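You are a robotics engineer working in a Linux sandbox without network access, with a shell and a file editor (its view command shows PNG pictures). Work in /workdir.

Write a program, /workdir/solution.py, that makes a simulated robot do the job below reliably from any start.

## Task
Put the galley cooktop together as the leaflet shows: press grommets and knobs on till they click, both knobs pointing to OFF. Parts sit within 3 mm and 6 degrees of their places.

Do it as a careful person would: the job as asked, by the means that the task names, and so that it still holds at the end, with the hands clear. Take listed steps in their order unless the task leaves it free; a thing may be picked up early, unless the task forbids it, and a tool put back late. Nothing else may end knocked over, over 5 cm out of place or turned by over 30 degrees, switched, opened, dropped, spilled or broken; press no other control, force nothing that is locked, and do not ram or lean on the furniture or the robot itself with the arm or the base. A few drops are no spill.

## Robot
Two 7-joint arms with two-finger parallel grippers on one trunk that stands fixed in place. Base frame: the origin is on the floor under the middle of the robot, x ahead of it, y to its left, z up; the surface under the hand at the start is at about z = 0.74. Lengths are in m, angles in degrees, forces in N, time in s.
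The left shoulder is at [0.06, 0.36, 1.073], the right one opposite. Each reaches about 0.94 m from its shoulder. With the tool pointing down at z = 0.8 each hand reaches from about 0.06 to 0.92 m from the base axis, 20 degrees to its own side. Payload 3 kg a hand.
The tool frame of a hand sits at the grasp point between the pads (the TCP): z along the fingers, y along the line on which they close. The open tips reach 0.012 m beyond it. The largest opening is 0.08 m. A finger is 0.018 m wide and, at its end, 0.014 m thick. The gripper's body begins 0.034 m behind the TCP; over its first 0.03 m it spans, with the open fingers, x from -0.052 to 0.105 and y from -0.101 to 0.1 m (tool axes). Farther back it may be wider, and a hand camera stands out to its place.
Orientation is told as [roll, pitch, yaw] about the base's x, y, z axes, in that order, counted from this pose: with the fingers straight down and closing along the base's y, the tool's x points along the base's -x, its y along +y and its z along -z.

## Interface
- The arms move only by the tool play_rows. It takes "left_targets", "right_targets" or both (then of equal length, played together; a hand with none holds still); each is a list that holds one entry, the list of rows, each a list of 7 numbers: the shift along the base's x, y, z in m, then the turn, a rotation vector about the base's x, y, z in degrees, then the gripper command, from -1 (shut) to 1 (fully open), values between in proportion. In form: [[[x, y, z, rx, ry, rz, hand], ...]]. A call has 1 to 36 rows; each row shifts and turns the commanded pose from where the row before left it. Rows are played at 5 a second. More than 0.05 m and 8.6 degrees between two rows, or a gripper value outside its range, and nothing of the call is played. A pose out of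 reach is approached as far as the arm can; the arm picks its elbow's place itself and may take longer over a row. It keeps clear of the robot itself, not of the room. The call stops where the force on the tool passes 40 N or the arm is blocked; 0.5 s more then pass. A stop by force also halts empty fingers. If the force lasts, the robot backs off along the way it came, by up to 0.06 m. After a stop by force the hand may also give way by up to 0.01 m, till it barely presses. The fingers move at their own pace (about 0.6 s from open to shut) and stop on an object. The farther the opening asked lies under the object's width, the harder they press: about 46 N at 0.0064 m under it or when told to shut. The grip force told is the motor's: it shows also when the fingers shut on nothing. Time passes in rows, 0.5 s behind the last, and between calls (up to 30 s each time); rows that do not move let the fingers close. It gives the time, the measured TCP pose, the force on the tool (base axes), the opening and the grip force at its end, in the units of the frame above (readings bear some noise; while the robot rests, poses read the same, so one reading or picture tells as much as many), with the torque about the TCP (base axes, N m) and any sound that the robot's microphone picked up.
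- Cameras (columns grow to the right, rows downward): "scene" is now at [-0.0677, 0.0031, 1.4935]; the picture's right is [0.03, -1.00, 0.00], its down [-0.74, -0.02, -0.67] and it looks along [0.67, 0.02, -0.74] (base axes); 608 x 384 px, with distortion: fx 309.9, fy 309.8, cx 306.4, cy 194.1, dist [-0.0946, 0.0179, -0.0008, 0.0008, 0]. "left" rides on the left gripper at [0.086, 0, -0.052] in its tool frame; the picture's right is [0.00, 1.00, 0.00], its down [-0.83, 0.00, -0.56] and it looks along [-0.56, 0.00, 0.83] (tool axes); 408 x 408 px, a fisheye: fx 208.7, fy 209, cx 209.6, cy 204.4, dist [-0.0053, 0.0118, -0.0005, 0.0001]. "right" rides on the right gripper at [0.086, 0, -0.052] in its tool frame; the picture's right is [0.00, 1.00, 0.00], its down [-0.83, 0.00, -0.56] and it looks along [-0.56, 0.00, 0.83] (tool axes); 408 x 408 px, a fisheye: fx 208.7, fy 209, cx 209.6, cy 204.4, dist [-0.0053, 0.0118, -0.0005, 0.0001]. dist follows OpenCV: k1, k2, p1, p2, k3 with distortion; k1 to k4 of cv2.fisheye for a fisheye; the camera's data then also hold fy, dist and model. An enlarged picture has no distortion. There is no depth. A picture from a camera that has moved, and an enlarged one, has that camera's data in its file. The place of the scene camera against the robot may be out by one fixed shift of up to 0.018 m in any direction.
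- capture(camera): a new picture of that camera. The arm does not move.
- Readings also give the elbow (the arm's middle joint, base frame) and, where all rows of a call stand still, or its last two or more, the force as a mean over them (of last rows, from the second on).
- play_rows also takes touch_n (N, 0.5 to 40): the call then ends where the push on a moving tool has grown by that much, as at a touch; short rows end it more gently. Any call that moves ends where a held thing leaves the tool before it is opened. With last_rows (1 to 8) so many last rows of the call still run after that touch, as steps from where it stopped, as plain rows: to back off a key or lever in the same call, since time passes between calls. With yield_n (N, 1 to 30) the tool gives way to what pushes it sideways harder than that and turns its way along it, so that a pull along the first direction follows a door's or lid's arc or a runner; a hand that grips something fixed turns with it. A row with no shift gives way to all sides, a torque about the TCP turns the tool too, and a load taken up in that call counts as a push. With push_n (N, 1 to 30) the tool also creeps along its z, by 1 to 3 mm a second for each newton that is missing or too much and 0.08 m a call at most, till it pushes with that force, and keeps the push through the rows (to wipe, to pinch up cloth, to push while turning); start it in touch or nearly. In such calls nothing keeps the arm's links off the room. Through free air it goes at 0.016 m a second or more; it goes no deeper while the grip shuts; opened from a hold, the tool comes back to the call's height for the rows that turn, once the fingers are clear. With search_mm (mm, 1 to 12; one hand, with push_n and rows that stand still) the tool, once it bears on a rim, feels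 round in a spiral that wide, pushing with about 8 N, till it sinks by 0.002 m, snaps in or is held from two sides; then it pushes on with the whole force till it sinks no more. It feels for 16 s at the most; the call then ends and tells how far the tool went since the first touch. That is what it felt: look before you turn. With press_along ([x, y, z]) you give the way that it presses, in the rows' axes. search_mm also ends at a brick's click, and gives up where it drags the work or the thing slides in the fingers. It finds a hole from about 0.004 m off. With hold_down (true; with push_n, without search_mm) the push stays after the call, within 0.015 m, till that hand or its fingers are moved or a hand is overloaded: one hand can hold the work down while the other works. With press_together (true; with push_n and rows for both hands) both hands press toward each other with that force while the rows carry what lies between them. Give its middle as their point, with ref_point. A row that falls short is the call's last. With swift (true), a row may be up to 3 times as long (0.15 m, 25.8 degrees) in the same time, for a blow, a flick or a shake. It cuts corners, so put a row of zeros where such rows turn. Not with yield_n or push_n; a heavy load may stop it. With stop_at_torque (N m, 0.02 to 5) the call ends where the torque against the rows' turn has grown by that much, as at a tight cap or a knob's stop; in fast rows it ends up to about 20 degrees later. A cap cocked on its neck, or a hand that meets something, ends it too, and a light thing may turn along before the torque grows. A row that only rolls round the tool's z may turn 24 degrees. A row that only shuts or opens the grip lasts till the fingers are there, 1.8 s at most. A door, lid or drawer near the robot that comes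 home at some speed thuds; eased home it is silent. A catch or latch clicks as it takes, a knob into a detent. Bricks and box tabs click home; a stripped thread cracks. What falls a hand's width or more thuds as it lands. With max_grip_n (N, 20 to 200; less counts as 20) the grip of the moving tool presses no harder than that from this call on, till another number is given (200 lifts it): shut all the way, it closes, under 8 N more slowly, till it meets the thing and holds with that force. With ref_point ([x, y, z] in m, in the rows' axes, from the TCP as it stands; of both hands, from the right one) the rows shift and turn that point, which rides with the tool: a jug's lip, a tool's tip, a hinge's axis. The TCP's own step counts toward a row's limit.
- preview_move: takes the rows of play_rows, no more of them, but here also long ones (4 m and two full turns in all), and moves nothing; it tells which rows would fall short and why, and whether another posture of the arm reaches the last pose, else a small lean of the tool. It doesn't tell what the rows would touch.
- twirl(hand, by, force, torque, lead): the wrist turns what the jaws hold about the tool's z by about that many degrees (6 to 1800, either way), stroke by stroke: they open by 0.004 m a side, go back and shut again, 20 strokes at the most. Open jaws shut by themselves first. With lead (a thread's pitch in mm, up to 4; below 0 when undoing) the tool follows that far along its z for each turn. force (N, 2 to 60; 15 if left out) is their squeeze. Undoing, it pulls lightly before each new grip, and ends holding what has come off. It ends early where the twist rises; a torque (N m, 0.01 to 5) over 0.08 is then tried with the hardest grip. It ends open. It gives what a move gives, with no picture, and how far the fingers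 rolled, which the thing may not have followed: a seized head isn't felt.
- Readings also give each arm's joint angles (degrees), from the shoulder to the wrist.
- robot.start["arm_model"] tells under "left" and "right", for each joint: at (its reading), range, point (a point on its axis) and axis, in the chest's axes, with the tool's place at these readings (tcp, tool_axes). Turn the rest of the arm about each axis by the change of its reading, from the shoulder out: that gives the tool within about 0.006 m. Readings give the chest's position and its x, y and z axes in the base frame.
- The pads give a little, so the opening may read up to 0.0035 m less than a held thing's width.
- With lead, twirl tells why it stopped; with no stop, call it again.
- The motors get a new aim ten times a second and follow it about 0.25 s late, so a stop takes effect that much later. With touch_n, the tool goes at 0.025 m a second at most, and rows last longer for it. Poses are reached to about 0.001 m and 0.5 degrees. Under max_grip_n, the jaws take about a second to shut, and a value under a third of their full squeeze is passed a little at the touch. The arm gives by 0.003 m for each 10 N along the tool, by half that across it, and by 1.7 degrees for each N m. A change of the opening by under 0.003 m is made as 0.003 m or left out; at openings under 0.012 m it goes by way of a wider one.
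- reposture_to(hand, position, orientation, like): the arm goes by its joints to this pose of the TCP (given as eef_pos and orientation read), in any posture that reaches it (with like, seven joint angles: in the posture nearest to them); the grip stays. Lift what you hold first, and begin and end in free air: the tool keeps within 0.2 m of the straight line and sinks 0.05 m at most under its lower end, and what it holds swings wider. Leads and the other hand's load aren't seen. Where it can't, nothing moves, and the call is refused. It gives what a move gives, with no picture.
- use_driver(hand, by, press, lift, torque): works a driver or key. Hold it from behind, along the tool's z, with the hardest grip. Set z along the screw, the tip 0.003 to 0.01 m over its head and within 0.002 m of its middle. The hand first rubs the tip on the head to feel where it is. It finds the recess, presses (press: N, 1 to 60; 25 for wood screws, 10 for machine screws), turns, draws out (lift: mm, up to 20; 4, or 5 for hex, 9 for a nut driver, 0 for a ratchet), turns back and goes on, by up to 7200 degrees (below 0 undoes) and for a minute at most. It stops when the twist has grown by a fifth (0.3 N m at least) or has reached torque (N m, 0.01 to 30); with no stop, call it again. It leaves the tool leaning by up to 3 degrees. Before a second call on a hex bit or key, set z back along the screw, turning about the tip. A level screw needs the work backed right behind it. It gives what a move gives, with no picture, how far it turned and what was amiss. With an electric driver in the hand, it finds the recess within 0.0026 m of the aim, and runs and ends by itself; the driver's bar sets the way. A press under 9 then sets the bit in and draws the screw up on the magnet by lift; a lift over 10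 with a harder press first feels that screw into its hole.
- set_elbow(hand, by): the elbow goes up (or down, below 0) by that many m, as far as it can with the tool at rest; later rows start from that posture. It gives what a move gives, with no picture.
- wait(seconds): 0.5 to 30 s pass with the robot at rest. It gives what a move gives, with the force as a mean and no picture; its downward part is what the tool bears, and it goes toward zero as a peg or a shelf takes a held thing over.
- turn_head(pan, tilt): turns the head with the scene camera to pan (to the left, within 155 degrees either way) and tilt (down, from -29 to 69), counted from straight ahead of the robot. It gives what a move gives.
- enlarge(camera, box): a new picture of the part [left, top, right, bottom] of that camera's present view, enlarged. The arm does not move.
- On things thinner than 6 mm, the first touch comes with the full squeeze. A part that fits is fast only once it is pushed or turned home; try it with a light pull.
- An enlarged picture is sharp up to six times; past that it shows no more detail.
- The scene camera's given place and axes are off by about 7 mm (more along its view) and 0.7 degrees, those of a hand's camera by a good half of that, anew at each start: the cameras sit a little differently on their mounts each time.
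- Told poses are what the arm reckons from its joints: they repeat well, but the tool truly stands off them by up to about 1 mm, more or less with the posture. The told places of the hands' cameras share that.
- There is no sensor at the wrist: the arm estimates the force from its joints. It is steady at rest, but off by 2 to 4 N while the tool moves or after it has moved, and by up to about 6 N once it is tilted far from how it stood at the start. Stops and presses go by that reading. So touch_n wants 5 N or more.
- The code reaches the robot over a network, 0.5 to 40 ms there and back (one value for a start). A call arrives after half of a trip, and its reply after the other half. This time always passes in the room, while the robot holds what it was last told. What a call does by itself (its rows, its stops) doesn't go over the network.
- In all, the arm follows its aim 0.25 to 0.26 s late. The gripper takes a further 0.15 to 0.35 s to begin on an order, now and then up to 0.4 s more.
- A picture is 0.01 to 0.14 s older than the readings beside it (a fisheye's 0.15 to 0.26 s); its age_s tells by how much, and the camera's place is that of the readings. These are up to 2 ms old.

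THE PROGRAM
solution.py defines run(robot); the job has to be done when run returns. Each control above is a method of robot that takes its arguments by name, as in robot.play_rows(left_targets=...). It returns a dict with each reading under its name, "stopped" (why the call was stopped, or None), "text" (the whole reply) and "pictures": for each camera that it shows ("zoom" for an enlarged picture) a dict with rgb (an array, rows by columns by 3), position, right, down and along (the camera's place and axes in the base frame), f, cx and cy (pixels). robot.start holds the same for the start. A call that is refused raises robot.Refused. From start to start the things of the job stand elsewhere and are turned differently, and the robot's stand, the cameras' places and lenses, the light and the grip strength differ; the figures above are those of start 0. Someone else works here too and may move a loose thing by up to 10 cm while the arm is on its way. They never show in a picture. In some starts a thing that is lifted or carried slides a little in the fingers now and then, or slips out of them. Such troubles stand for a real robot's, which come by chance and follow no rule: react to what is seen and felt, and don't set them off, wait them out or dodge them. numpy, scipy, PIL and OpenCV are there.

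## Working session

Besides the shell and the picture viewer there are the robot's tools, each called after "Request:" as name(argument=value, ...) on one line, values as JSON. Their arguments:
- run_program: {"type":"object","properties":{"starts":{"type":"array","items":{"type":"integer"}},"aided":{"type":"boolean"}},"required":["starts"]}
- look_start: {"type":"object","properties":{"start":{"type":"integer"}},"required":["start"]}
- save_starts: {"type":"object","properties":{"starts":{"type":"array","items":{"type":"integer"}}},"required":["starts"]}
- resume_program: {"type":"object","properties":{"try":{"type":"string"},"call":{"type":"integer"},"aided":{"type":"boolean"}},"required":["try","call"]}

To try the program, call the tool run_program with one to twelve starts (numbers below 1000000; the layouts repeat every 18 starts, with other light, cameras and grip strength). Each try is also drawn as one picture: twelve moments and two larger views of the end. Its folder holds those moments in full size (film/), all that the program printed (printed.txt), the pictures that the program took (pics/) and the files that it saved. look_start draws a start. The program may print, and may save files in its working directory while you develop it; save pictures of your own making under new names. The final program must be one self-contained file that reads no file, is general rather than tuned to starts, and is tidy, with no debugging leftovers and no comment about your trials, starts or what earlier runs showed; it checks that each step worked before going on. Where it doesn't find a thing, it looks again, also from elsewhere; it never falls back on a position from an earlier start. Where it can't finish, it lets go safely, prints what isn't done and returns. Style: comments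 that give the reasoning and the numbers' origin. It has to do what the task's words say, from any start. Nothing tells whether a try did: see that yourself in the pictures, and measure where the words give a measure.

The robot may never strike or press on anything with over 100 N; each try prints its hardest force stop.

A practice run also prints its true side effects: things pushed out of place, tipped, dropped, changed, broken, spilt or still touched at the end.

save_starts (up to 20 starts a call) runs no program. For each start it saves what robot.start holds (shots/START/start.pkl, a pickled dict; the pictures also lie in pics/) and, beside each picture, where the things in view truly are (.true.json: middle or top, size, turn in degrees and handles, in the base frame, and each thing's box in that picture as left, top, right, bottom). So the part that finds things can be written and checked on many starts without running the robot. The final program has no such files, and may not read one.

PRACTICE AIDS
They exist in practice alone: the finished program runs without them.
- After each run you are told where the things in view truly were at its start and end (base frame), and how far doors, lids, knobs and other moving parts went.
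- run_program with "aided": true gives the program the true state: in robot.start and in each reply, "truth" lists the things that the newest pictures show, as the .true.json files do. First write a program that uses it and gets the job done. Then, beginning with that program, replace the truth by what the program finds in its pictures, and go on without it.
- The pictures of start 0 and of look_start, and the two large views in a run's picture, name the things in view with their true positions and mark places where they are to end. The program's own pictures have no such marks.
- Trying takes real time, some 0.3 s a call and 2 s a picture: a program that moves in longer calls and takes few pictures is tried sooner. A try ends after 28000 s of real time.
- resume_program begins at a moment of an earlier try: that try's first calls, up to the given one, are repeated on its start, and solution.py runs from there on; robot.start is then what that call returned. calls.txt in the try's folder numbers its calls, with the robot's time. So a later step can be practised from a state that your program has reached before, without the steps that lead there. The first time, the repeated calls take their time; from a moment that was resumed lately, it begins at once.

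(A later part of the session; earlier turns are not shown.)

```bash
cd /workdir; cat src/d_vision.py src/e_bench.py
```

```text
# ---------------------------------------------------------------------------
# Vision: laying shapes on the edges of a picture
# ---------------------------------------------------------------------------

def camera_pose(picture):
    """The camera's pose as the robot tells it."""
    T = pose(picture["position"])
    axes = np.column_stack([picture["right"], picture["down"], picture["along"]])
    T[:3, :3] = Rotation.from_matrix(axes).as_matrix()
    return T


class View:
    """An enlarged picture (it has no distortion) with its camera's pose."""

    def __init__(self, picture, mount=np.eye(4), screens=()):
        self.rgb = np.asarray(picture["rgb"], np.float32)
        self.size = np.array(self.rgb.shape[1::-1])
        self.f, self.centre = picture["f"], np.array([picture["cx"], picture["cy"]])
        self.told = camera_pose(picture)
        self.camera = self.told @ mount     # mount: how the camera truly sits against the told pose
        self.screens = list(screens)        # (shape, pose) of what may be in the way
        self.tensors, self.maps = {}, {}    # worked out when first needed

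    def pixels(self, seen):
        """Pixels of points given in the camera's frame."""
        return self.centre + self.f * seen[..., :2] / np.maximum(seen[..., 2:], 1e-3)

    def project(self, points):
        return self.pixels(carry(inverse(self.camera), points))

    def point_at(self, pixels, height):
        """Where the pixels' rays meet the level plane at this height."""
        rays = (pixels - self.centre) / self.f @ self.camera[:3, :2].T + self.camera[:3, 2]
        return self.camera[:3, 3] + rays * (height - self.camera[2, 3]) / np.minimum(rays[..., 2:], -1e-3)

    def scale_at(self, point):
        """Pixels per metre."""
        return self.f / max(carry(inverse(self.camera), point)[2], 0.02)

    def shows(self, seen):
        """Whether points, given in the camera's frame, are in the picture and not screened."""
        pixels = self.pixels(seen)
        shown = np.all((pixels > 2) & (pixels < self.size - 3), axis=-1) & (seen[:, 2] > 0.02)
        rays = unit(seen)
        for screen, T in self.screens:
            to_screen = inverse(T) @ self.camera
            middle = carry(inverse(to_screen), screen.middle)
            near = shown & (np.linalg.norm(np.cross(rays, middle), axis=1) < screen.radius)
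            if near.any():
                shown[near] = ~screen.hides(carry(to_screen, seen[near]), to_screen[:3, 3])
        return shown

    def contrast(self, pixels, normals, blur=1.0):
        """The colour step across edges of these normals, as a share of the brightness there."""
        blur = 1.4 ** round(np.log(max(blur, 1.0)) / np.log(1.4))
        if blur not in self.tensors:
            smooth = cv2.GaussianBlur(self.rgb, (0, 0), blur)
            gx, gy = (cv2.Sobel(smooth, cv2.CV_32F, *order) * (blur / 3.2) for order in ((1, 0), (0, 1)))
            self.tensors[blur] = np.dstack([(gx * gx).mean(2), (gx * gy).mean(2), (gy * gy).mean(2),
                                            cv2.blur(smooth.mean(2), (5, 5)) + 25])
        xx, xy, yy, light = np.moveaxis(
            cv2.remap(self.tensors[blur], pixels.astype(np.float32), None, cv2.INTER_LINEAR), -1, 0)
        nx, ny = normals[:, :1], normals[:, 1:]
        across = np.maximum(nx * nx * xx + 2 * nx * ny * xy + ny * ny * yy, 0)
        step = np.sqrt(across) - 1.5 * np.sqrt(np.maximum(xx + yy - across, 0))
        return np.maximum(step, 0), np.maximum(light, 25)


def outline(shape, view, seen_as):
    """A shape's visible edges: own points, pixels, normals, and the length (m) each stands for.

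    seen_as is the shape's pose in the camera's frame.
    """
    points, ways = shape.edges(inverse(seen_as)[:3, 3])
    seen = carry(seen_as, points)
    pixels = view.pixels(seen)
    tangents = view.pixels(carry(seen_as, points + ways * shape.step)) - pixels
    keep = view.shows(seen)
    lengths = np.minimum(np.linalg.norm(tangents, axis=1) * seen[:, 2] / view.f, shape.step)
    return points[keep], pixels[keep], unit(tangents[keep, ::-1] * [1, -1]), lengths[keep]


def belief(step, light):
    """0 to 1: how surely a colour step is an edge. Grain and shading stay under some 4 %."""
    share = (step / light) ** 2
    return share / (share + 0.05 ** 2)


def nearest_edges(view, pixels, normals, reach):
    """For each pixel, the offset along its normal to the likeliest edge, and the belief in it."""
    offsets = np.linspace(-reach, reach, 21)
    step, light = view.contrast(pixels[:, None] + offsets[:, None] * normals[:, None], normals, reach / 7)
    inner = step[:, 1:-1]
    peak = (inner >= step[:, :-2]) & (inner > step[:, 2:])
    sure = belief(inner, light[:, 1:-1]) * peak
    best = np.argmax(sure * inner ** 0.3 * np.exp(-1.5 * (offsets[1:-1] / reach) ** 2), axis=1)
    row = np.arange(len(pixels))
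    a, b, c = (step[row, best + k] for k in range(3))
    between = np.clip(0.5 * (a - c) / np.minimum(a - 2 * b + c, -1e-6), -0.5, 0.5)
    return offsets[best + 1] + between * reach / 10, sure[row, best]


def settle(pairs, seen_as, spread, reaches):
    """Robust least squares of shapes' edges on pictures' edges.

    pairs are (shape, view). seen_as(x) gives each shape's pose in its camera's frame for the
    unknowns x, which start at zero and are expected within spread. Each round looks for edges
    within the next of reaches (m). Returns x.
    """
    spread = np.array(spread, float)
    x = np.zeros(len(spread))
    for reach in reaches:
        matches = []
        for k, ((shape, view), T) in enumerate(zip(pairs, seen_as(x))):
            points, pixels, normals, lengths = outline(shape, view, T)
            if len(points) < 3:
                continue
            scale = view.f / np.median(carry(T, points)[:, 2])
            window = max(reach * scale, 2.5)
            offsets, sure = nearest_edges(view, pixels, normals, window)
            # Neighbouring points err together: 4 mm of edge count as one measurement.
            noise = max(0.12 * window, 0.08 * MM * scale)
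            matches.append((k, view, points, normals / noise, pixels + offsets[:, None] * normals,
                            sure * lengths / (4 * MM)))
        if not matches:
            break

        def misfit(values):
            poses = seen_as(values)
            return np.concatenate([np.sum((view.pixels(carry(poses[k], points)) - found) * normals, axis=1)
                                   for k, view, points, normals, found, _ in matches])

        weights, errors = np.concatenate([match[-1] for match in matches]), misfit(x)
        slopes = np.column_stack([(misfit(x + 1e-5 * e) - errors) / 1e-5 for e in np.eye(len(x))])
        change = np.zeros(len(x))
        for width in (5, 3, 2, 2):
            trust = weights / (1 + ((errors + slopes @ change) / width) ** 2) ** 2
            change = -np.linalg.solve(slopes.T * trust @ slopes + np.diag(spread ** -2),
                                      slopes.T * trust @ errors + x / spread ** 2)
        x += change
    return x


def fit(shape, T, views, spread, reaches, axes=np.eye(3)):
    """The pose near T that lays the shape on the views' edges.

    spread: how far it may shift along (mm) and turn about (degrees) the given axes.
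    """
    middle = carry(T, shape.middle)
    cameras = [inverse(view.camera) for view in views]

    def moved(x):
        return pose(middle + axes @ x[:3], axes @ x[3:]) @ pose(-middle) @ T

    return moved(settle([(shape, view) for view in views], lambda x: [c @ moved(x) for c in cameras],
                        np.array(spread) * ([MM] * 3 + [DEG] * 3), np.array(reaches) * MM))


def borne_out(shape, T, views):
    """The length (m) of the shape's edges that the views bear out, and the length in view."""
    found = total = 0.0
    for view in views:
        _, pixels, normals, lengths = outline(shape, view, inverse(view.camera) @ T)
        if len(pixels):
            slack = max(0.35 * MM * view.scale_at(carry(T, shape.middle)), 0.9)
            offsets, sure = nearest_edges(view, pixels, normals, 2.5 * slack)
            found += np.sum(lengths * sure * np.exp(-0.5 * (offsets / slack) ** 2))
            total += lengths.sum()
    return found, total


def sweep(shape, T, view, shifts, blur, weights=1.0):
    """The one of the shifts that lays the most edges on the view's, give or take blur (m).

    Returns the length (m) of those edges, less a toll on all that should show, and the shifted T.
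    """
    to_camera = inverse(view.camera)
    points, _, normals, lengths = outline(shape, view, to_camera @ T)
    if len(points) < 3:
        return -np.inf, T
    every = len(points) // 120 + 1          # some hundred points tell enough
    points, normals, lengths = points[::every], normals[::every], lengths[::every] * every
    pixels = view.pixels(carry(to_camera @ T, points)[:, None] + shifts @ to_camera[:3, :3].T)
    step, light = view.contrast(pixels, normals, blur * view.scale_at(carry(T, shape.middle)))
    found = weights * (lengths @ belief(step, light))
    return found.max() - 0.4 * lengths.sum(), nudged(T, shifts[found.argmax()])


def fit_from_afar(shape, T, view, reach, spread, reaches):
    """fit() for a guess that is off by up to reach (m) any way, where other edges would mislead it."""
    across, tries = span(reach, reach / 20), []
    for depth in span(reach, reach / 5):
        shifts = grid(across, across, [depth]) @ view.camera[:3, :3].T
        tries.append(fit(shape, sweep(shape, T, view, shifts, reach / 25)[1], [view], spread, reaches))
    return max(tries, key=lambda T: borne_out(shape, T, [view])[0])


# ---------------------------------------------------------------------------
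# What stands where
# ---------------------------------------------------------------------------

SURE = 0.6                                  # no wrong sighting scores this well; see judge()


class Part:
    """One part as last seen, with the score and merit that judge() gave the sighting."""

    def __init__(self, kind, T, score=0.0, merit=0.0):
        self.kind, self.T, self.score, self.merit = kind, T, score, merit
        self.seat = None                    # the number of its kind's seat, once it is checked there
        self.fast = False                   # whether it has clicked home

    @property
    def middle(self):
        return carry(self.T, self.kind.shape.middle)

    def overlaps(self, other):
        """Whether the two are so close that they must be one and the same thing."""
        sizes = [part.kind.shape.radius for part in (self, other)]
        # Depth is the least sure, so two sightings of a small part may lie 15 mm apart.
        return self.kind.solid == other.kind.solid \
            and np.linalg.norm(self.middle - other.middle) < max(0.45 * sum(sizes), 0.015)


class Bench:
    """The cooktop with its board, the leaflet and the parts, in the base frame."""

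    def __init__(self):
        self.cooktop = self.leaflet = None
        self.parts = []
        self.blanks = []                    # sightings that a close look didn't bear out

    def screens(self, without=None):
        return [(part.kind.shape, part.T) for part in self.parts if part is not without]

    def fixtures(self):
        """Shapes and poses of the parts that are in their seats."""
        return [(part.kind.shape, part.T) for part in self.parts if part.seat is not None]

    def open_seats(self, kind):
        taken = [part.seat for part in self.parts if part.kind is kind]
        return [number for number in range(len(kind.seats)) if number not in taken]

    def missing(self, least_score=-np.inf):
        """The kinds of which a part hasn't been found, or not as surely as that."""
        found = [part.kind for part in self.parts if part.score > least_score or part.seat is not None]
        return [kind for kind in KINDS if found.count(kind) < len(kind.seats)]

    def take_in(self, sighting):
        """Add what was seen. Of two sightings at one spot, or too many of a kind, the best count."""
        if sighting.score < SURE and any(blank.kind is sighting.kind and blank.overlaps(sighting)
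                                         for blank in self.blanks):
            return
        loose = [part for part in self.parts if part.seat is None] + [sighting]
        self.parts = [part for part in self.parts if part.seat is not None]
        for part in sorted(loose, key=lambda part: (part.score < SURE, -part.merit)):
            if part.kind in self.missing() and not any(part.overlaps(other) for other in self.parts):
                self.parts.append(part)

    def forget(self, part):
        self.parts.remove(part)
        self.blanks.append(part)

    def shift(self, change):
        """Correct all poses alike."""
        self.cooktop = change @ self.cooktop
        self.leaflet = None if self.leaflet is None else change @ self.leaflet
        for part in self.parts:
            part.T = change @ part.T


class Terrain:
    """The height of all that the hand must keep off, in 1 mm cells of the cooktop's frame."""

    CORNER, CELLS = np.array([-500, -850]), (1100, 1700)

    def __init__(self, bench, parts):
        self.frame = inverse(bench.cooktop)
        # Beyond the area that is searched lie other things; they are taken to be 6 cm high.
        self.ground = np.full(self.CELLS, TABLE + 60, np.float32)
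        for x0, x1, y0, y1, top in ((-500, 600, -640, 640, TABLE), BOARD, RACK, PLATE):
            (i0, j0), (i1, j1) = [(x0, y0), (x1, y1)] - self.CORNER
            self.ground[i0:i1, j0:j1] = top
        self.ground *= MM
        # What a part may rest on: edges are known to 2 mm, and a grommet may stand in the rack.
        self.highest, self.lowest = (grow(self.ground, np.ones((5, 5), np.uint8)) for grow in (cv2.dilate, cv2.erode))
        for hole in RACK_HOLES:
            cv2.circle(self.lowest, (hole - self.CORNER)[::-1], 11, BOARD[-1] * MM, -1)
        heights = self.ground.copy()
        things = [carry(bench.cooktop, COOKTOP.skin), *(carry(part.T, part.kind.shape.skin) for part in parts)]
        if bench.leaflet is not None:
            x, y = grid(np.arange(0, 200, 3), span(210, 3)).T
            things.append(carry(bench.leaflet, np.column_stack([x, y, np.minimum(8 + 1.8 * x, 270)]) * MM))
        points = carry(self.frame, np.vstack(things))
        np.maximum.at(heights, self.cells(points[:, 0], points[:, 1]), points[:, 2])
        # Widened by the berth that the fingers keep (2 mm), and the rest of the hand (9 mm).
        self.tight = cv2.dilate(heights, np.ones((5, 5), np.uint8))
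        self.wide = cv2.dilate(heights, np.ones((19, 19), np.uint8))

    def cells(self, x, y):
        return tuple(np.clip((v / MM - corner).astype(np.int32), 0, count - 1)
                     for v, corner, count in zip((x, y), self.CORNER, self.CELLS))

    def gaps(self, poses, points, heights):
        """For each pose, how far the lowest of the points riding on it stays over the heights."""
        local = (self.frame @ poses).astype(np.float32)
        points = np.column_stack([points, np.ones(len(points))]).astype(np.float32).T
        gaps = np.zeros(len(poses))
        for first in range(0, len(poses), 500):
            x, y, z = (local[first:first + 500, axis] @ points for axis in range(3))
            gaps[first:first + 500] = (z - heights[self.cells(x, y)]).min(1)
        return gaps

    def floor_under(self, point):
        """The base-frame height of the table, board, rack or plate under the point."""
        x, y, _ = carry(self.frame, point[None]).T
        return self.ground[self.cells(x, y)][0] - self.frame[2, 3]


# ---------------------------------------------------------------------------
# Finding things in pictures
# ---------------------------------------------------------------------------

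def search_widely(shape, T, view, reach, degrees):
    """A level thing's pose, from a guess that may be off by reach (m) and by so many degrees."""
    for step, turns in ((0.008, span(degrees, 2.5)), (0.002, span(1.5, 0.75))):
        shifts = grid(span(reach, step), span(reach, step), [0])
        _, T = max((sweep(shape, T @ yawed(turn * DEG), view, shifts, step / 2) for turn in turns),
                   key=lambda result: result[0])
        reach = step
    return T


def likeness(view, colour):
    """0 to 1 for each pixel: how well it has the colour. The ratios hold under all colour casts."""
    if colour not in view.maps:
        r, g, b = np.moveaxis(cv2.GaussianBlur(view.rgb, (0, 0), 1) + 6, -1, 0)
        if colour == "red":
            score = np.minimum((r / np.maximum(g, b) - 1.3) / 0.5, (2.1 - g / b) / 0.4)
        elif colour == "gold":
            score = np.minimum((g / b - 1.65) / 0.6, (1.9 - r / g) / 0.3)
        else:
            # Darker than what surrounds it, and grey: that leaves out shadows on the tan board.
            light = r + g + b
            around = cv2.morphologyEx(cv2.resize(light, None, fx=1 / 8, fy=1 / 8), cv2.MORPH_CLOSE,
                                      np.ones((31, 31), np.uint8))
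            around = np.minimum(cv2.resize(around, light.shape[::-1]), np.percentile(light, 65))
            score = np.minimum((0.85 - light / around) / 0.4, (1.9 - r / b) / 0.5)
        view.maps[colour] = np.clip(score, 0, 1)
    return view.maps[colour]


def colour_match(kind, T, view, shifts=np.zeros((1, 3))):
    """For each shift of T, up to 1 by how well the part's colour shows; 0 if it is out of sight."""
    to_camera = inverse(view.camera)
    seen = carry(to_camera @ T, kind.marked)
    facing = ~kind.shape.hides(kind.marked, inverse(to_camera @ T)[:3, 3])
    shown = facing & view.shows(seen)
    if shown.sum() < max(0.3 * facing.sum(), 1):
        return np.zeros(len(shifts))
    pixels = view.pixels(seen[shown][:, None] + shifts @ to_camera[:3, :3].T).astype(np.float32)
    colour = cv2.remap(likeness(view, kind.colour), pixels, None, cv2.INTER_LINEAR)
    if kind.colour == "dark":
        # Glossy black that mirrors a lamp looks lighter than the shaded board, but never golden.
        colour = np.maximum(colour, 0.29 * (1 - cv2.remap(likeness(view, "gold"), pixels, None, cv2.INTER_LINEAR)))
    return 0.3 + 0.7 * np.minimum(colour / 0.35, 1).mean(0)


def judge(kind, T, view):
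    """How well the view bears out a part at T.

    The score is over 0 for a likely sighting and over 1 for a certain one. The merit, the length
    (m) of edge beyond what a likely sighting needs, decides between rival explanations.
    """
    found, total = borne_out(kind.shape, T, [view])
    likely, certain = kind.clarity
    merit = found * colour_match(kind, T, view)[0] - likely * total
    return (merit / total / (certain - likely), merit) if total else (-np.inf, -np.inf)


def recognise(kind, view, pixel, floor, reach, guess=None):
    """The best pose for a part that stands on the floor (a height) within reach (m) of a pixel.

    Returns (score, merit, pose), as judge() rates it.
    """
    detail = 1 / view.scale_at(view.point_at(pixel, floor))
    step = max(reach / 12, 1.5 * detail)
    shifts = grid(span(reach, step), span(reach, step), [0])
    reaches = np.maximum(np.array([2, 1.5, 1.5, 1, 1, 0.6]) * max(step / MM, 1.2), 0.8)
    best = (-np.inf, -np.inf, None)
    for stances in kind.stances if guess is None else [[guess], *kind.stances]:
        tries = []
        for stance in stances:
            T = pose(-stance[:3, :3] @ kind.shape.middle - stance[:3, 3]) @ stance
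            T = pose(view.point_at(pixel, floor - carry(T, kind.shape.skin)[:, 2].min())) @ T
            tries.append(sweep(kind.shape, T, view, shifts, step / 2, colour_match(kind, T, view, shifts)))
        for _, T in sorted(tries, key=lambda result: -result[0])[:4]:
            T = fit(kind.shape, T, [view], [6, 6, 6, 15, 15, 15], reaches)
            best = max(best, (*judge(kind, T, view), T), key=lambda result: result[1])
        if best[0] > 1:
            break
    return best


def squared_up(kind, T):
    """T with a round part's y axis level: the line across which a leaning part is best pinched."""
    if not kind.round:
        return T
    x, y, z = T[:3, 2]
    tilt, bearing = np.arctan2(np.hypot(x, y), z), np.arctan2(y, x)
    if np.hypot(x, y) < np.sin(5 * DEG):
        tilt, bearing = (0 if z > 0 else np.pi), 0
    return pose(carry(T, kind.shape.middle), (0, 0, bearing)) @ pose(turn=(0, tilt, 0)) @ pose(-kind.shape.middle)


def grounded(kind, T, view, terrain):
    """T slid along the line of sight till the part rests: from afar its size tells little of depth."""
    ray = T[:3, 3] - view.camera[:3, 3]
    slides = span(0.03, 0.001)              # as shares of the distance, which its size gives to 1 %
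    poses = np.array([nudged(T, ray * slide) for slide in slides])
    afloat, sunk = (terrain.gaps(poses, kind.shape.skin, heights) for heights in (terrain.highest, terrain.lowest))
    # A part may rest on another one; then no slide brings it down, and it stays as it was seen.
    misfit = np.minimum(((np.maximum(afloat, 0) + np.minimum(sunk, 0)) / 0.001) ** 2, 6)
    return poses[np.argmin(misfit + (slides / 0.012) ** 2)]


def silhouette(view, points, border):
    """A mask of the convex outline round the points, with a border in pixels."""
    mask = np.zeros(view.size[::-1], np.uint8)
    hull = cv2.convexHull(np.clip(view.project(points), -5000, 5000).astype(np.int32))
    cv2.fillConvexPoly(mask, hull, 1)
    cv2.polylines(mask, [hull], True, 1, 2 * int(border) + 1)
    return mask > 0


def spot_parts(view, bench, terrain, least_likeness):
    """Add the view's parts to the bench: each patch of a part's colour is tried as each such kind."""
    cooktop, table = bench.cooktop, bench.cooktop[2, 3] + TABLE * MM
    per_mm = view.scale_at(view.point_at(view.size / 2, table)) * MM
    # The area searched: the board, and as far round it as things may lie or be moved.
    pixels = np.dstack(np.meshgrid(*map(np.arange, view.size)))
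    x, y, _ = np.moveaxis(carry(terrain.frame, view.point_at(pixels, table)), -1, 0)
    unexplained = (x > -0.185) & (x < 0.3) & (abs(y) < 0.62)
    # Dark, but no parts: the gap under the plate's front edge, and the leaflet's print.
    unexplained &= ~silhouette(view, carry(cooktop, grid((-0.125, -0.105), (-0.17, 0.17), (-0.045, 0))), 0)
    if bench.leaflet is not None:
        unexplained &= ~silhouette(view, carry(bench.leaflet, LEAFLET.points), 4 * per_mm)
    for part in bench.parts:
        if part.score > SURE and part.seat is None:
            unexplained &= ~cover(view, part, 3 * per_mm)

    # Colour, whether solid or of wire, and the least patch (mm2): the knob's stripe has 35.
    for colour, solid, least in (("red", True, 14), ("gold", True, 300), ("dark", True, 250), ("dark", False, 600)):
        kinds = [kind for kind in KINDS if kind.colour == colour and kind.solid == solid]
        mask = (likeness(view, colour) > least_likeness) & unexplained
        # A dropped part may lie on a seated one, so these hide only their own colour. A bare
        # burner is round and grey, like a disc.
        for part in bench.parts:
            if part.seat is not None and part.kind.colour == colour:
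                mask &= ~cover(view, part, 3 * per_mm)
        for crown in CROWNS if colour == "dark" else ():
            if bench.open_seats(crown):
                burner = ring(0, 0, 0.005, crown.grips[0].width / 2)
                mask &= ~silhouette(view, carry(cooktop @ crown.seats[0], burner), 6 * per_mm)
        if colour != "red" and solid:
            disc = cv2.getStructuringElement(cv2.MORPH_ELLIPSE, (int(8 * per_mm) | 1,) * 2)
            mask = cv2.morphologyEx(mask.astype(np.uint8), cv2.MORPH_OPEN, disc) > 0
        for _ in range(20):
            labels, count = ndimage.label(mask & unexplained)
            areas = np.bincount(labels.ravel())[1:] / per_mm ** 2
            if not count or areas.max() < least or not set(kinds) & set(bench.missing(SURE)):
                break
            patch = labels == areas.argmax() + 1
            mask &= ~patch
            middle = pixels[patch].mean(0)
            # A part that the picture's edge cuts is whole in the next picture; wire spreads wide.
            if min(*middle, *(view.size - middle)) < 22 * per_mm \
                    or not solid and min(cv2.minAreaRect(pixels[patch].astype(np.float32))[1]) < 30 * per_mm:
                continue
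            part = explain_patch(kinds, view, middle, bench, terrain)
            if part is not None:
                bench.take_in(part)
                covered = cover(view, part, 3 * per_mm)
                unexplained &= ~covered
                if covered[patch].mean() > 0.1:
                    mask |= patch           # what is left of it may be a neighbour


def cover(view, part, border):
    """A mask of the pixels that a part takes up, with a border in pixels."""
    points = carry(part.T, part.kind.shape.skin)
    if part.kind.solid:
        return silhouette(view, points, border)
    mask = np.zeros(view.size[::-1], np.uint8)
    for pixel in np.clip(view.project(points), -5000, 5000).astype(int):
        cv2.circle(mask, pixel, int(border) + 1, 1, -1)
    return mask > 0


def explain_patch(kinds, view, pixel, bench, terrain):
    """The part that best explains a patch of colour, if any does."""
    plate = bench.cooktop[2, 3]
    board = plate + (BOARD[-1] - 3) * MM    # and the table, 9 mm lower
    on_plate = bool(terrain.floor_under(view.point_at(pixel, plate + 0.005)) > plate - 0.001)
    best = None
    for kind in kinds:
        # A pan support that is seen against the plate may still have feet on the board.
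        for floor in [plate] * on_plate + [board] * (not on_plate or not kind.solid):
            score, merit, T = recognise(kind, view, pixel, floor, min(0.9 * kind.shape.radius, 0.07))
            if merit > (0 if best is None else best.merit):
                T = grounded(kind, T, view, terrain)
                if not kind.solid or terrain.gaps(T[None], kind.shape.skin, terrain.lowest)[0] > -0.012:
                    best = Part(kind, squared_up(kind, T), score, merit)
    return best
```

```bash
cd /workdir; cat src/f_arm.py src/g_plan.py
```

```text
# ---------------------------------------------------------------------------
# The hands and arms
# ---------------------------------------------------------------------------

class Trouble(Exception):
    """A step didn't work out; the job may still be saved by another attempt."""


def paired(boxes, opening):
    """One finger's boxes (mm, y from its pad's face) for both fingers at this opening (m)."""
    boxes = np.array(boxes, float) + [0, opening / MM / 2, 0]
    return [*boxes, *np.sort(boxes * [1, -1, 1], axis=1)]


# The hand in the tool's frame, in mm: from the robot's description, and as one camera sees the other.
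FINGERTIP = [((-9, 0, -6), (9, 14.5, 12))]
FINGER_ROOT = [((-10.5, 6, -20), (10.5, 21, -6)), ((-10.5, 0, -34), (10.5, 27, -20))]
PALM = ((-22, -101, -100), (22, 101, -34))
BULK = Shape(15, lathes=[(0, 0, [(-210, 46), (-146, 46), (-145, 85), (-110, 85)], None)],
             boxes=[PALM, ((-53, -18, -82), (-28, 18, -45)),
                    ((80, -18, -64), (99, 18, -43)), ((72, -18, -86), (115, 18, -62))]).skin
CAMERA_IN_TOOL = np.array([0.086, 0, -0.052])
# The edges of a pad's black block that show in its hand's camera.
PAD_EDGES = [[(8.15, 3, 10.3), (8.15, 12, 10.3)], [(8.7, 9.55, 8), (8.7, 9.55, -4)],
             [(-8.9, 2.5, -5.4), (-8.9, 8, -5.4)], [(-8, -0.2, -5.5), (-3, -0.2, -5.5)]]


def fingers(opening):
    """Points on the fingers at this opening (m)."""
    return np.vstack([Shape(step, boxes=paired(boxes, opening)).skin
                      for step, boxes in ((5, FINGERTIP), (11, FINGER_ROOT))])


def hand_screen(opening):
    """What of the hand blocks its camera's view, a millimetre larger so that its edges are left out."""
    boxes = np.array([PALM, *paired(FINGERTIP + FINGER_ROOT, opening)]) + [[-1], [1]]
    return Shape(40, boxes=boxes)


def pad_edges(opening):
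    lines = np.array(PAD_EDGES) + [0, opening / MM / 2, 0]
    return Shape(0.7, lines=[*lines, *(lines * [1, -1, 1])])


def box_around(lens, seen):
    """The box, in a camera's raw picture, round points given in that camera's frame."""
    sideways = np.linalg.norm(seen[:, :2], axis=1, keepdims=True) + 1e-9
    if "fish" in lens["model"]:
        # Farther out the palm fills the picture, and an enlargement would be stretched thin.
        radius = np.minimum(np.arctan2(sideways, seen[:, 2:]), 42 * DEG)
    else:
        radius = np.minimum(sideways / np.maximum(seen[:, 2:], 1e-3), 1.5)
        radius = radius * (1 + lens["dist"][0] * radius ** 2 + lens["dist"][1] * radius ** 4)
    pixels = [lens["cx"], lens["cy"]] + lens["f"] * radius * seen[:, :2] / sideways
    size = np.array(lens["rgb"].shape[1::-1])
    low = np.clip(pixels.min(0), 0, size - 30)
    return [float(v) for v in (*low, *np.clip(pixels.max(0), low + 30, size))]


class Arm:
    """One arm. Every move is reckoned from the measured pose, so errors don't add up."""

    ROW_SHIFT, ROW_TURN = 0.045, 8.2 * DEG  # a little under what one row may do

    def __init__(self, robot, side):
        self.robot, self.side = robot, side
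        self.sign = 1 if side == "left" else -1
        self.shoulder = np.array([0.06, 0.36 * self.sign, 1.073])
        # Out to its side it is clear of the work, of the other arm and of the head's view.
        self.parking = pose((0.36, 0.72 * self.sign, 1.1)) @ TOOL_DOWN
        self.read(robot.start)
        self.opening = min(self.width, 0.08)
        self.lens = robot.start["pictures"][side]
        self.camera_in_tool = inverse(self.tool) @ camera_pose(self.lens)
        self.mount = None                   # known once the camera is calibrated
        # The part in the hand, its pose in the tool's frame, and the grip by which it is held.
        self.load = self.hold = self.grip = None
        self.snaps = 0
        self.shunned = []                   # poses that this arm has failed to reach

    def read(self, reply):
        self.tool = pose(reply[f"{self.side}_eef_pos"]) @ TOOL_DOWN
        turn = Rotation.from_euler("xyz", reply[f"{self.side}_orientation"], degrees=True)
        self.tool[:3, :3] = turn.as_matrix() @ self.tool[:3, :3]
        self.width = reply[f"{self.side}_gripper_width"]
        self.squeeze = reply[f"{self.side}_grasp_force"]
        self.force = np.linalg.norm(reply[f"{self.side}_contact_force"])

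    # -- moving

    def rows(self, poses, start):
        grip = self.opening / 0.04 - 1
        return [[*map(float, B[:3, 3] - A[:3, 3]), *map(float, turn_between(A, B) / DEG), float(grip)]
                for A, B in zip([start, *poses], poses)]

    def play(self, poses, **options):
        """Play one row to each pose. Returns why the robot stopped, if it did."""
        rows = self.rows(poses, self.tool)
        for first in range(0, len(rows), 36):
            reply = self.robot.play_rows(**{f"{self.side}_targets": [rows[first:first + 36]]}, **options)
            self.read(reply)
            self.snaps += any(sound in str(reply.get("heard", "")) for sound in ("snap", "click"))
            stop = reply["stopped"] or next((key for key in reply if "out of reach" in key), None)
            if stop:
                return stop
        return None

    def line(self, start, goal, step=ROW_SHIFT):
        """Poses on the straight way to the goal, a row apart."""
        shift, turn = goal[:3, 3] - start[:3, 3], turn_between(start, goal)
        count = int(max(np.linalg.norm(shift) / step, np.linalg.norm(turn) / self.ROW_TURN)) + 1
        return [nudged(start, shift * k / count, turn * k / count) for k in range(1, count + 1)]

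    def go(self, goal, step=0.02):
        """Straight to the goal; the last row is for the arm to settle."""
        return self.play([*self.line(self.tool, goal, step), goal])

    def feel(self, goal, force=7):
        """Slowly toward the goal, until the tool touches something. Returns the distance left."""
        self.play(self.line(self.tool, goal, 0.004), touch_n=force)
        return np.linalg.norm(goal[:3, 3] - self.tool[:3, 3])

    def stay(self, rows, **options):
        return self.play([self.tool] * rows, **options)

    def open_to(self, opening):
        self.opening = np.clip(opening, 0, 0.08)
        self.stay(2)

    def is_at(self, goal, distance, degrees):
        return np.linalg.norm(goal[:3, 3] - self.tool[:3, 3]) < distance \
            and np.linalg.norm(turn_between(self.tool, goal)) < degrees * DEG

    def grips(self, grip):
        """Whether something of the grip's width is between the pads. Empty, the squeeze reads 0.1 N."""
        return abs(self.width - grip.width) < 0.004 and self.squeeze > 0.7

    def is_parked(self):
        return np.linalg.norm(self.tool[:3, 3] - self.parking[:3, 3]) < 0.05

    def would_reach(self, poses):
        """Ask the robot whether it could pass through these poses."""
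        poses = poses[::-(len(poses) // 36 + 1)][::-1]
        reply = self.robot.preview_move(**{f"{self.side}_targets": [self.rows(poses, self.tool)]})
        return not any("fall short" in key for key in reply)

    # -- what the arm can reach

    def posture(self, tools):
        """Wrist, elbow and the last three joints' angles for these poses, the elbow kept on top.

        The lengths are those of the robot's arm model: 0.327 and 0.393 m from the shoulder to
        the elbow and on to the wrist, whose axis lies 12 degrees steeper than that last line;
        from there 0.088 m across and 0.207 m along the tool to the TCP.
        """
        x, z = tools[:, :3, 0], tools[:, :3, 2]
        flange = tools[:, :3, 3] - 0.207 * z - self.shoulder
        across = unit(flange * [1, 1, 0])
        for _ in range(4):
            wrist = flange - 0.088 * across
            out = unit(wrist * [1, 1, 0])
            reach = np.linalg.norm(wrist, axis=1)
            cosine = (0.327 ** 2 + reach ** 2 - 0.393 ** 2) / (2 * 0.327 * reach)
            rise = (np.arcsin(wrist[:, 2] / reach) + np.arccos(np.clip(cosine, -1, 1)))[:, None]
            elbow = 0.327 * (np.cos(rise) * out + np.sin(rise) * UP)
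            slope = np.arctan2(wrist[:, 2] - elbow[:, 2], np.sum((wrist - elbow) * out, axis=1)) - 12 * DEG
            forearm = np.cos(slope)[:, None] * out + np.sin(slope)[:, None] * UP
            level = np.cross(UP, out)
            hinge = unit(np.cross(forearm, z))
            hinge *= np.where(np.sum(hinge * level, axis=1) < 0, -1, 1)[:, None]
            across = np.cross(z, hinge)
        twist = angle_between(hinge, level)
        bend = np.arctan2(np.sum(forearm * across, axis=1), np.sum(forearm * z, axis=1))
        roll = self.sign * np.arctan2(np.sum(np.cross(x, across) * -z, axis=1), -np.sum(x * across, axis=1))
        return wrist + self.shoulder, elbow + self.shoulder, twist, bend, wrapped(roll + 45 * DEG) - 45 * DEG

    def strain(self, tools):
        """A cost for each pose that grows toward the arm's limits, and is endless beyond them."""
        wrist, _, twist, bend, roll = self.posture(tools)
        reach = np.linalg.norm(wrist - self.shoulder, axis=1)
        tilt = angle_between(-tools[:, :3, 2], UP)
        # The wrist must stay 0.15 m ahead to clear the chest, and 0.27 m to clear the other shoulder.
        room = wrist[:, 0] - np.interp(-self.sign * wrist[:, 1], (0, 0.2), (0.15, 0.27))
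        # Each term is 0 while all is easy and 1 at the limit. The wrist gets 0.21 to 0.715 m from
        # the shoulder; joint 6 bends down to -33 degrees, joint 7 turns 164 either way from -45.
        terms = np.maximum([(reach - 0.62) / 0.085, (0.32 - reach) / 0.095, (0.04 - room) / 0.04,
                            (twist / DEG - 40) / 55, (15 - bend / DEG) / 43,
                            (abs(roll / DEG + 45) - 115) / 40, (tilt / DEG - 35) / 30], 0)
        cost = 3 * np.sum(terms ** 2, axis=0) + (tilt / (30 * DEG)) ** 2 + 0.15 * abs(roll + 20 * DEG)
        cost[terms.max(0) > 1] = np.inf
        for T in self.shunned:
            near = np.linalg.norm(tools[:, :3, 3] - T[:3, 3], axis=1) < 0.06
            cost[near & (np.sum(tools[:, :3, :3] * T[:3, :3], axis=(1, 2)) > 1 + 2 * np.cos(20 * DEG))] = np.inf
        return cost

    def swing(self, start, goal, count):
        """Poses from start to goal on an arc round the shoulder, joint 7 turning the way that is open."""
        ends = []
        for T, roll in zip((start, goal), self.posture(np.array([start, goal]))[-1]):
            x, y, z = T[:3, 3] - self.shoulder
            lean = lean_of(-T[:3, 2])
            level = pose(turn=-lean) @ T @ TOOL_DOWN
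            bearing = np.arctan2(y, x)
            expected = bearing + self.sign * roll
            yaw = expected + wrapped(np.arctan2(level[1, 0], level[0, 0]) - expected)
            ends.append([np.hypot(x, y), bearing, z, yaw, *lean])
        return np.array([pose(self.shoulder + (r * np.cos(bearing), r * np.sin(bearing), z), lean)
                         @ yawed(yaw) @ TOOL_DOWN for r, bearing, z, yaw, *lean in np.linspace(*ends, count)])

    def in_rows(self, way):
        """A finely stepped way, thinned out to poses that lie a row apart."""
        poses, last = [], way[0]
        for here, ahead in zip(way[1:], [*way[2:], None]):
            if ahead is None or len(self.line(last, ahead)) > 1:
                poses += self.line(last, here)
                last = here
        return poses

    # -- looking

    def view(self, point, radius, screens=()):
        """An enlarged picture of a ball round the point."""
        seen = carry(inverse(self.tool @ self.camera_in_tool), point)
        sides = unit(np.cross(seen, np.eye(3)[:2]))
        box = box_around(self.lens, seen + radius * np.vstack([sides, -sides]))
        return self.enlarge(box, screens)

    def wide_view(self, screens=()):
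        """The middle of the fisheye's picture, 30 degrees either way, down to the fingers."""
        reach = self.lens["f"] * 30 * DEG
        middle = np.array([self.lens["cx"], self.lens["cy"]])
        return self.enlarge([float(v) for v in (*(middle - reach), *(middle + reach))], screens)

    def enlarge(self, box, screens):
        picture = self.robot.enlarge(camera=self.side, box=box)["pictures"]["zoom"]
        mount = np.eye(4) if self.mount is None else self.mount
        return View(picture, mount, [(hand_screen(self.width), self.tool), *screens])


# ---------------------------------------------------------------------------
# Planning: which hand holds a part how, and where it takes it
# ---------------------------------------------------------------------------

STANDOFF = 0.03                             # the hand looks from this far before it takes a part
BERTH = 0.005                               # the open pads' distance from the part
HOVER = 0.014                               # a carried part waits this far over its place's entry


def approach(tool):
    """The way out of a grasp: as nearly up as the open fingers can slide along the part."""
    closing = tool[..., :3, 1]
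    return unit(UP - closing[..., 2:] * closing)


def pose_costs(arm, tools, terrain, tips):
    """What speaks against each pose of the tool; endless if it is out of reach or touches anything.

    tips are the points on the fingers.
    """
    costs = np.full(len(tools), np.inf)
    alive = np.flatnonzero((tools[:, 2, 2] < -np.cos(65 * DEG)) & (abs(tools[:, 2, 1]) < np.sin(32 * DEG)))
    if len(alive):
        costs[alive] = arm.strain(tools[alive]) + 8 * tools[alive, 2, 1] ** 2
    # Changing hands takes time, and a hand that is already there had best stay turned as it is.
    costs += 0.8 * arm.is_parked()
    there = np.linalg.norm(tools[:, :3, 3] - arm.tool[:3, 3], axis=1) < 0.05
    costs[there] += 2 * np.linalg.norm(tools[there, :3, :3] - arm.tool[:3, :3], axis=(1, 2)) - 1
    # Points, the heights they keep over, the least gap and the gap that is ample.
    for points, heights, least, ample in ((tips, terrain.tight, 0.0004, 0.002), (BULK, terrain.wide, 0.003, 0.012)):
        alive = np.flatnonzero(np.isfinite(costs))
        gaps = terrain.gaps(tools[alive], points, heights)
        costs[alive] += np.where(gaps < least, np.inf, 1.5 * np.maximum((ample - gaps) / (ample - least), 0))
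    alive = np.flatnonzero(np.isfinite(costs))
    if len(alive):
        # The wrist is a ball of 65 mm; its lowest point and a ring round it stand for it.
        wrists = np.tile(np.eye(4), (len(alive), 1, 1))
        wrists[:, :3, 3] = arm.posture(tools[alive])[0]
        ball = np.vstack([ring(0, 0, -0.04, 0.055)[::6], (0, 0, -0.068)])
        costs[alive[terrain.gaps(wrists, ball, terrain.wide) < 0.012]] = np.inf
    return costs


def finger_sweep(grip):
    """Points on the fingers from holding a part to standing open round it."""
    return np.vstack([fingers(grip.width), fingers(grip.width + 2 * BERTH)])


def grasps(arm, part, grip, terrain):
    """For each of the grip's handles the best pose to take the part by it, and its cost."""
    turns, tips = part.kind.turns, finger_sweep(grip)
    tools = products(part.T @ turns, grip.handles)
    costs = pose_costs(arm, tools, terrain, tips)
    alive = np.flatnonzero(np.isfinite(costs))
    before = tools[alive].copy()
    before[:, :3, 3] += approach(before) * 0.012
    costs[alive[terrain.gaps(before, tips, terrain.tight) < 0.0004]] = np.inf
    # The camera should have a clear view of the part from where the hand waits.
    before[:, :3, 3] += approach(before) * (STANDOFF - 0.012)
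    sight = np.linspace(CAMERA_IN_TOOL, (0, 0, 0.005 + STANDOFF), 25)[:-3]
    costs[alive] += 2.0 * (terrain.gaps(before, sight, terrain.tight) < 0)
    costs = costs.reshape(len(turns), -1) + grip.costs
    best = costs.argmin(0), np.arange(len(grip.handles))
    return tools.reshape(len(turns), -1, 4, 4)[best], costs[best]


class Goal:
    """A place for a part: a seat, or a spot to rest it on. All of poses will do for it."""

    def __init__(self, poses, cost=0.0, seat=None):
        self.poses, self.cost, self.seat = poses, cost, seat


def seat_goals(bench, kind):
    return [Goal(bench.cooktop @ kind.seats[number] @ kind.turns, seat=number) for number in bench.open_seats(kind)]


def rest_goals(bench, kind, terrain, stances, near):
    """Flat, free spots of the plate and the board, for the part in these stances; nearest first."""
    stances = [pose((*-carry(T, kind.shape.middle)[:2], 0.0005 - carry(T, kind.shape.skin)[:, 2].min())) @ T
               for T in stances]
    radius = np.linalg.norm(carry(stances[-1], kind.shape.skin)[:, :2], axis=1).max() + 0.012
    patch = np.vstack([ring(0, 0, 0, r)[::3] for r in np.linspace(0, radius, int(radius / 0.004) + 1)])
    spots = []
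    for x, y in grid(span(0.15, 0.03), span(0.42, 0.03)):
        cells = terrain.cells(x + patch[:, 0], y + patch[:, 1])
        floor = terrain.ground[cells].min()
        if terrain.tight[cells].max() < floor + 0.001 \
                and np.linalg.norm(np.array(HOLES) * MM - (x, y), axis=1).min() > radius + 0.006:
            spots.append(bench.cooktop @ pose((x, y, floor)))
    spots.sort(key=lambda spot: np.linalg.norm((spot[:3, 3] - near)[:2]))
    poses = products(turns_about_z(12), stances)
    return [Goal(spot @ poses, 3 * np.linalg.norm((spot[:3, 3] - near)[:2])) for spot in spots]


def placings(arm, grip, handles, goal, terrain, drop=0.0):
    """For each handle the best of the goal's poses for the part, and its cost.

    drop is how far short of its place the part may be let go, if the fingertips come down first.
    """
    tools = raised(products(goal.poses, handles), drop)
    costs = pose_costs(arm, tools, terrain, finger_sweep(grip)) + goal.cost
    if goal.seat is not None:
        # A camera that is tipped down toward the plate can't tell where a seat is.
        costs += 30 * np.minimum(tools[:, 2, 0], 0) ** 2
    costs = costs.reshape(len(goal.poses), -1)
    return goal.poses[costs.argmin(0)], costs.min(0)


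class Plan:
    """The arm takes the part with its tool at grasp and brings the part to target, a pose of the goal."""

    def __init__(self, cost, arm, grip, handle, grasp, goal, target):
        self.cost, self.arm, self.grip, self.handle, self.grasp = cost, arm, grip, handle, grasp
        self.goal, self.target = goal, target


def plans_to(goals, arms, part, grips, terrain):
    """The best plan for each goal and arm, best first, with the first of the grips that has any."""
    plans = []
    for grip in grips:
        for arm in arms:
            tools, costs = grasps(arm, part, grip, terrain)
            usable = np.argsort(costs)[:min(np.isfinite(costs).sum(), 600)]
            for goal in goals if len(usable) else ():
                targets, more = placings(arm, grip, grip.handles[usable], goal, terrain)
                k = np.argmin(costs[usable] + more)
                if np.isfinite(more[k]):
                    plans.append(Plan(costs[usable[k]] + more[k], arm, grip, grip.handles[usable[k]],
                                      tools[usable[k]], goal, targets[k]))
        if plans:
            break
    return sorted(plans, key=lambda plan: plan.cost)


def plan_for(part, arms, bench, terrain, may_shift=True):
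    """The next move that brings this part nearer to a seat, or None.

    Where no hand can take it there at once, it is rested on the way. A hand that leans one way
    as it takes a part and the other way as it sets it down turns it by a quarter; so one on its
    head is laid on its side, and one on its side stood up. Failing that it is only shifted: into
    the open, or to where the other hand reaches it.
    """
    kind = part.kind
    plans = plans_to(seat_goals(bench, kind), arms, part, kind.grips[:1], terrain)
    if plans:
        return plans[0]
    quarters, fallback = round(angle_between(part.T[:3, 2], UP) / (90 * DEG)), None
    for stance in range(max(quarters - 1, 0), quarters + may_shift):
        rests = rest_goals(bench, kind, terrain, kind.resting[stance], carry(bench.cooktop, (-0.06, 0, 0)))
        for first in range(0, min(len(rests), 80), 20):
            for plan in plans_to(rests[first:first + 20], arms, part, kind.grips, terrain)[:3]:
                # Off its head is a gain in any case; other moves should leave a way to go on.
                if (quarters, stance) == (2, 1) or plan_for(Part(kind, plan.target), arms, bench, terrain, False):
                    return plan
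                fallback = fallback or plan
    return fallback if may_shift else None


def rest_for_load(arm, bench, terrain):
    """A pose in which to rest the part in the hand as it is now held, or None."""
    kind = arm.load.kind
    for stances in kind.resting:
        for goal in rest_goals(bench, kind, terrain, stances, arm.tool[:3, 3]):
            targets, costs = placings(arm, arm.grip, [inverse(arm.hold)], goal, terrain, drop=0.008)
            if np.isfinite(costs[0]):
                return targets[0]
    return None


def cheapest(arms, tools, terrain, opening, extra=0.0):
    """The arm and the one of these poses that suit best, or None."""
    costs = np.array([pose_costs(arm, tools, terrain, fingers(opening)) + extra for arm in arms])
    arm, tool = np.unravel_index(costs.argmin(), costs.shape)
    return (arms[arm], tools[tool]) if np.isfinite(costs.min()) else None


def vantage(arms, point, distance, terrain):
    """An arm and a pose from which its camera looks steeply down on the point, or None."""
    leans = [pitched(lean) @ TOOL_DOWN for lean in (34, 17, 0, -17)]
    cameras = products(turns_about_z(24), leans) @ arms[0].camera_in_tool
    cameras[:, :3, 3] = point - distance * cameras[:, :3, 2]
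    sight = np.outer(np.linspace(0, distance - 0.04, 40), UP)
    extra = 8 * angle_between(cameras[:, :3, 2], -UP) + 10 * (terrain.gaps(cameras, sight, terrain.wide) < 0)
    return cheapest(arms, cameras @ inverse(arms[0].camera_in_tool), terrain, 0.08, extra)


def route(arm, goal, terrain):
    """Poses that take the tool to the goal just over all that is on the way.

    The hand keeps low, so that a part that slips doesn't fall far.
    """
    way = arm.swing(arm.tool, goal, 80)
    if terrain is None:
        return arm.in_rows(way)
    run = np.r_[0, np.cumsum(np.linalg.norm(np.diff(way[:, :2, 3], axis=0), axis=1)
                             + 0.1 * np.linalg.norm(np.diff(way[:, :3, 1], axis=0), axis=1))]
    load = [] if arm.load is None else [carry(arm.hold, arm.load.kind.shape.skin)]
    points = np.vstack([BULK, fingers(arm.width), fingers(arm.opening), *load])
    # A short hop needs no more berth than the poses at its ends have. A longer way stays over the
    # plate's level, and so over any loose part, even one that was moved since it was seen.
    heights, berth = (terrain.tight, 0.003) if run[-1] < 0.02 else (np.maximum(terrain.wide, 0), 0.012)
    needed = way[:, 2, 3] + berth - terrain.gaps(way, points, heights)
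    # The arm rounds corners off, so it rises early and sinks late, on a slope of 1.
    distance = abs(run[:, None] - run)
    way[:, 2, 3] = np.maximum(way[:, 2, 3], np.max(needed - np.maximum(distance - 0.025, 0), axis=1))
    up = [*arm.line(arm.tool, way[0]), way[0]] if way[0, 2, 3] > arm.tool[2, 3] + 0.002 else []
    down = [way[-1], *arm.line(way[-1], goal, 0.025)] if way[-1, 2, 3] > goal[2, 3] + 0.0005 else []
    return [*up, *arm.in_rows(way), *down]
```

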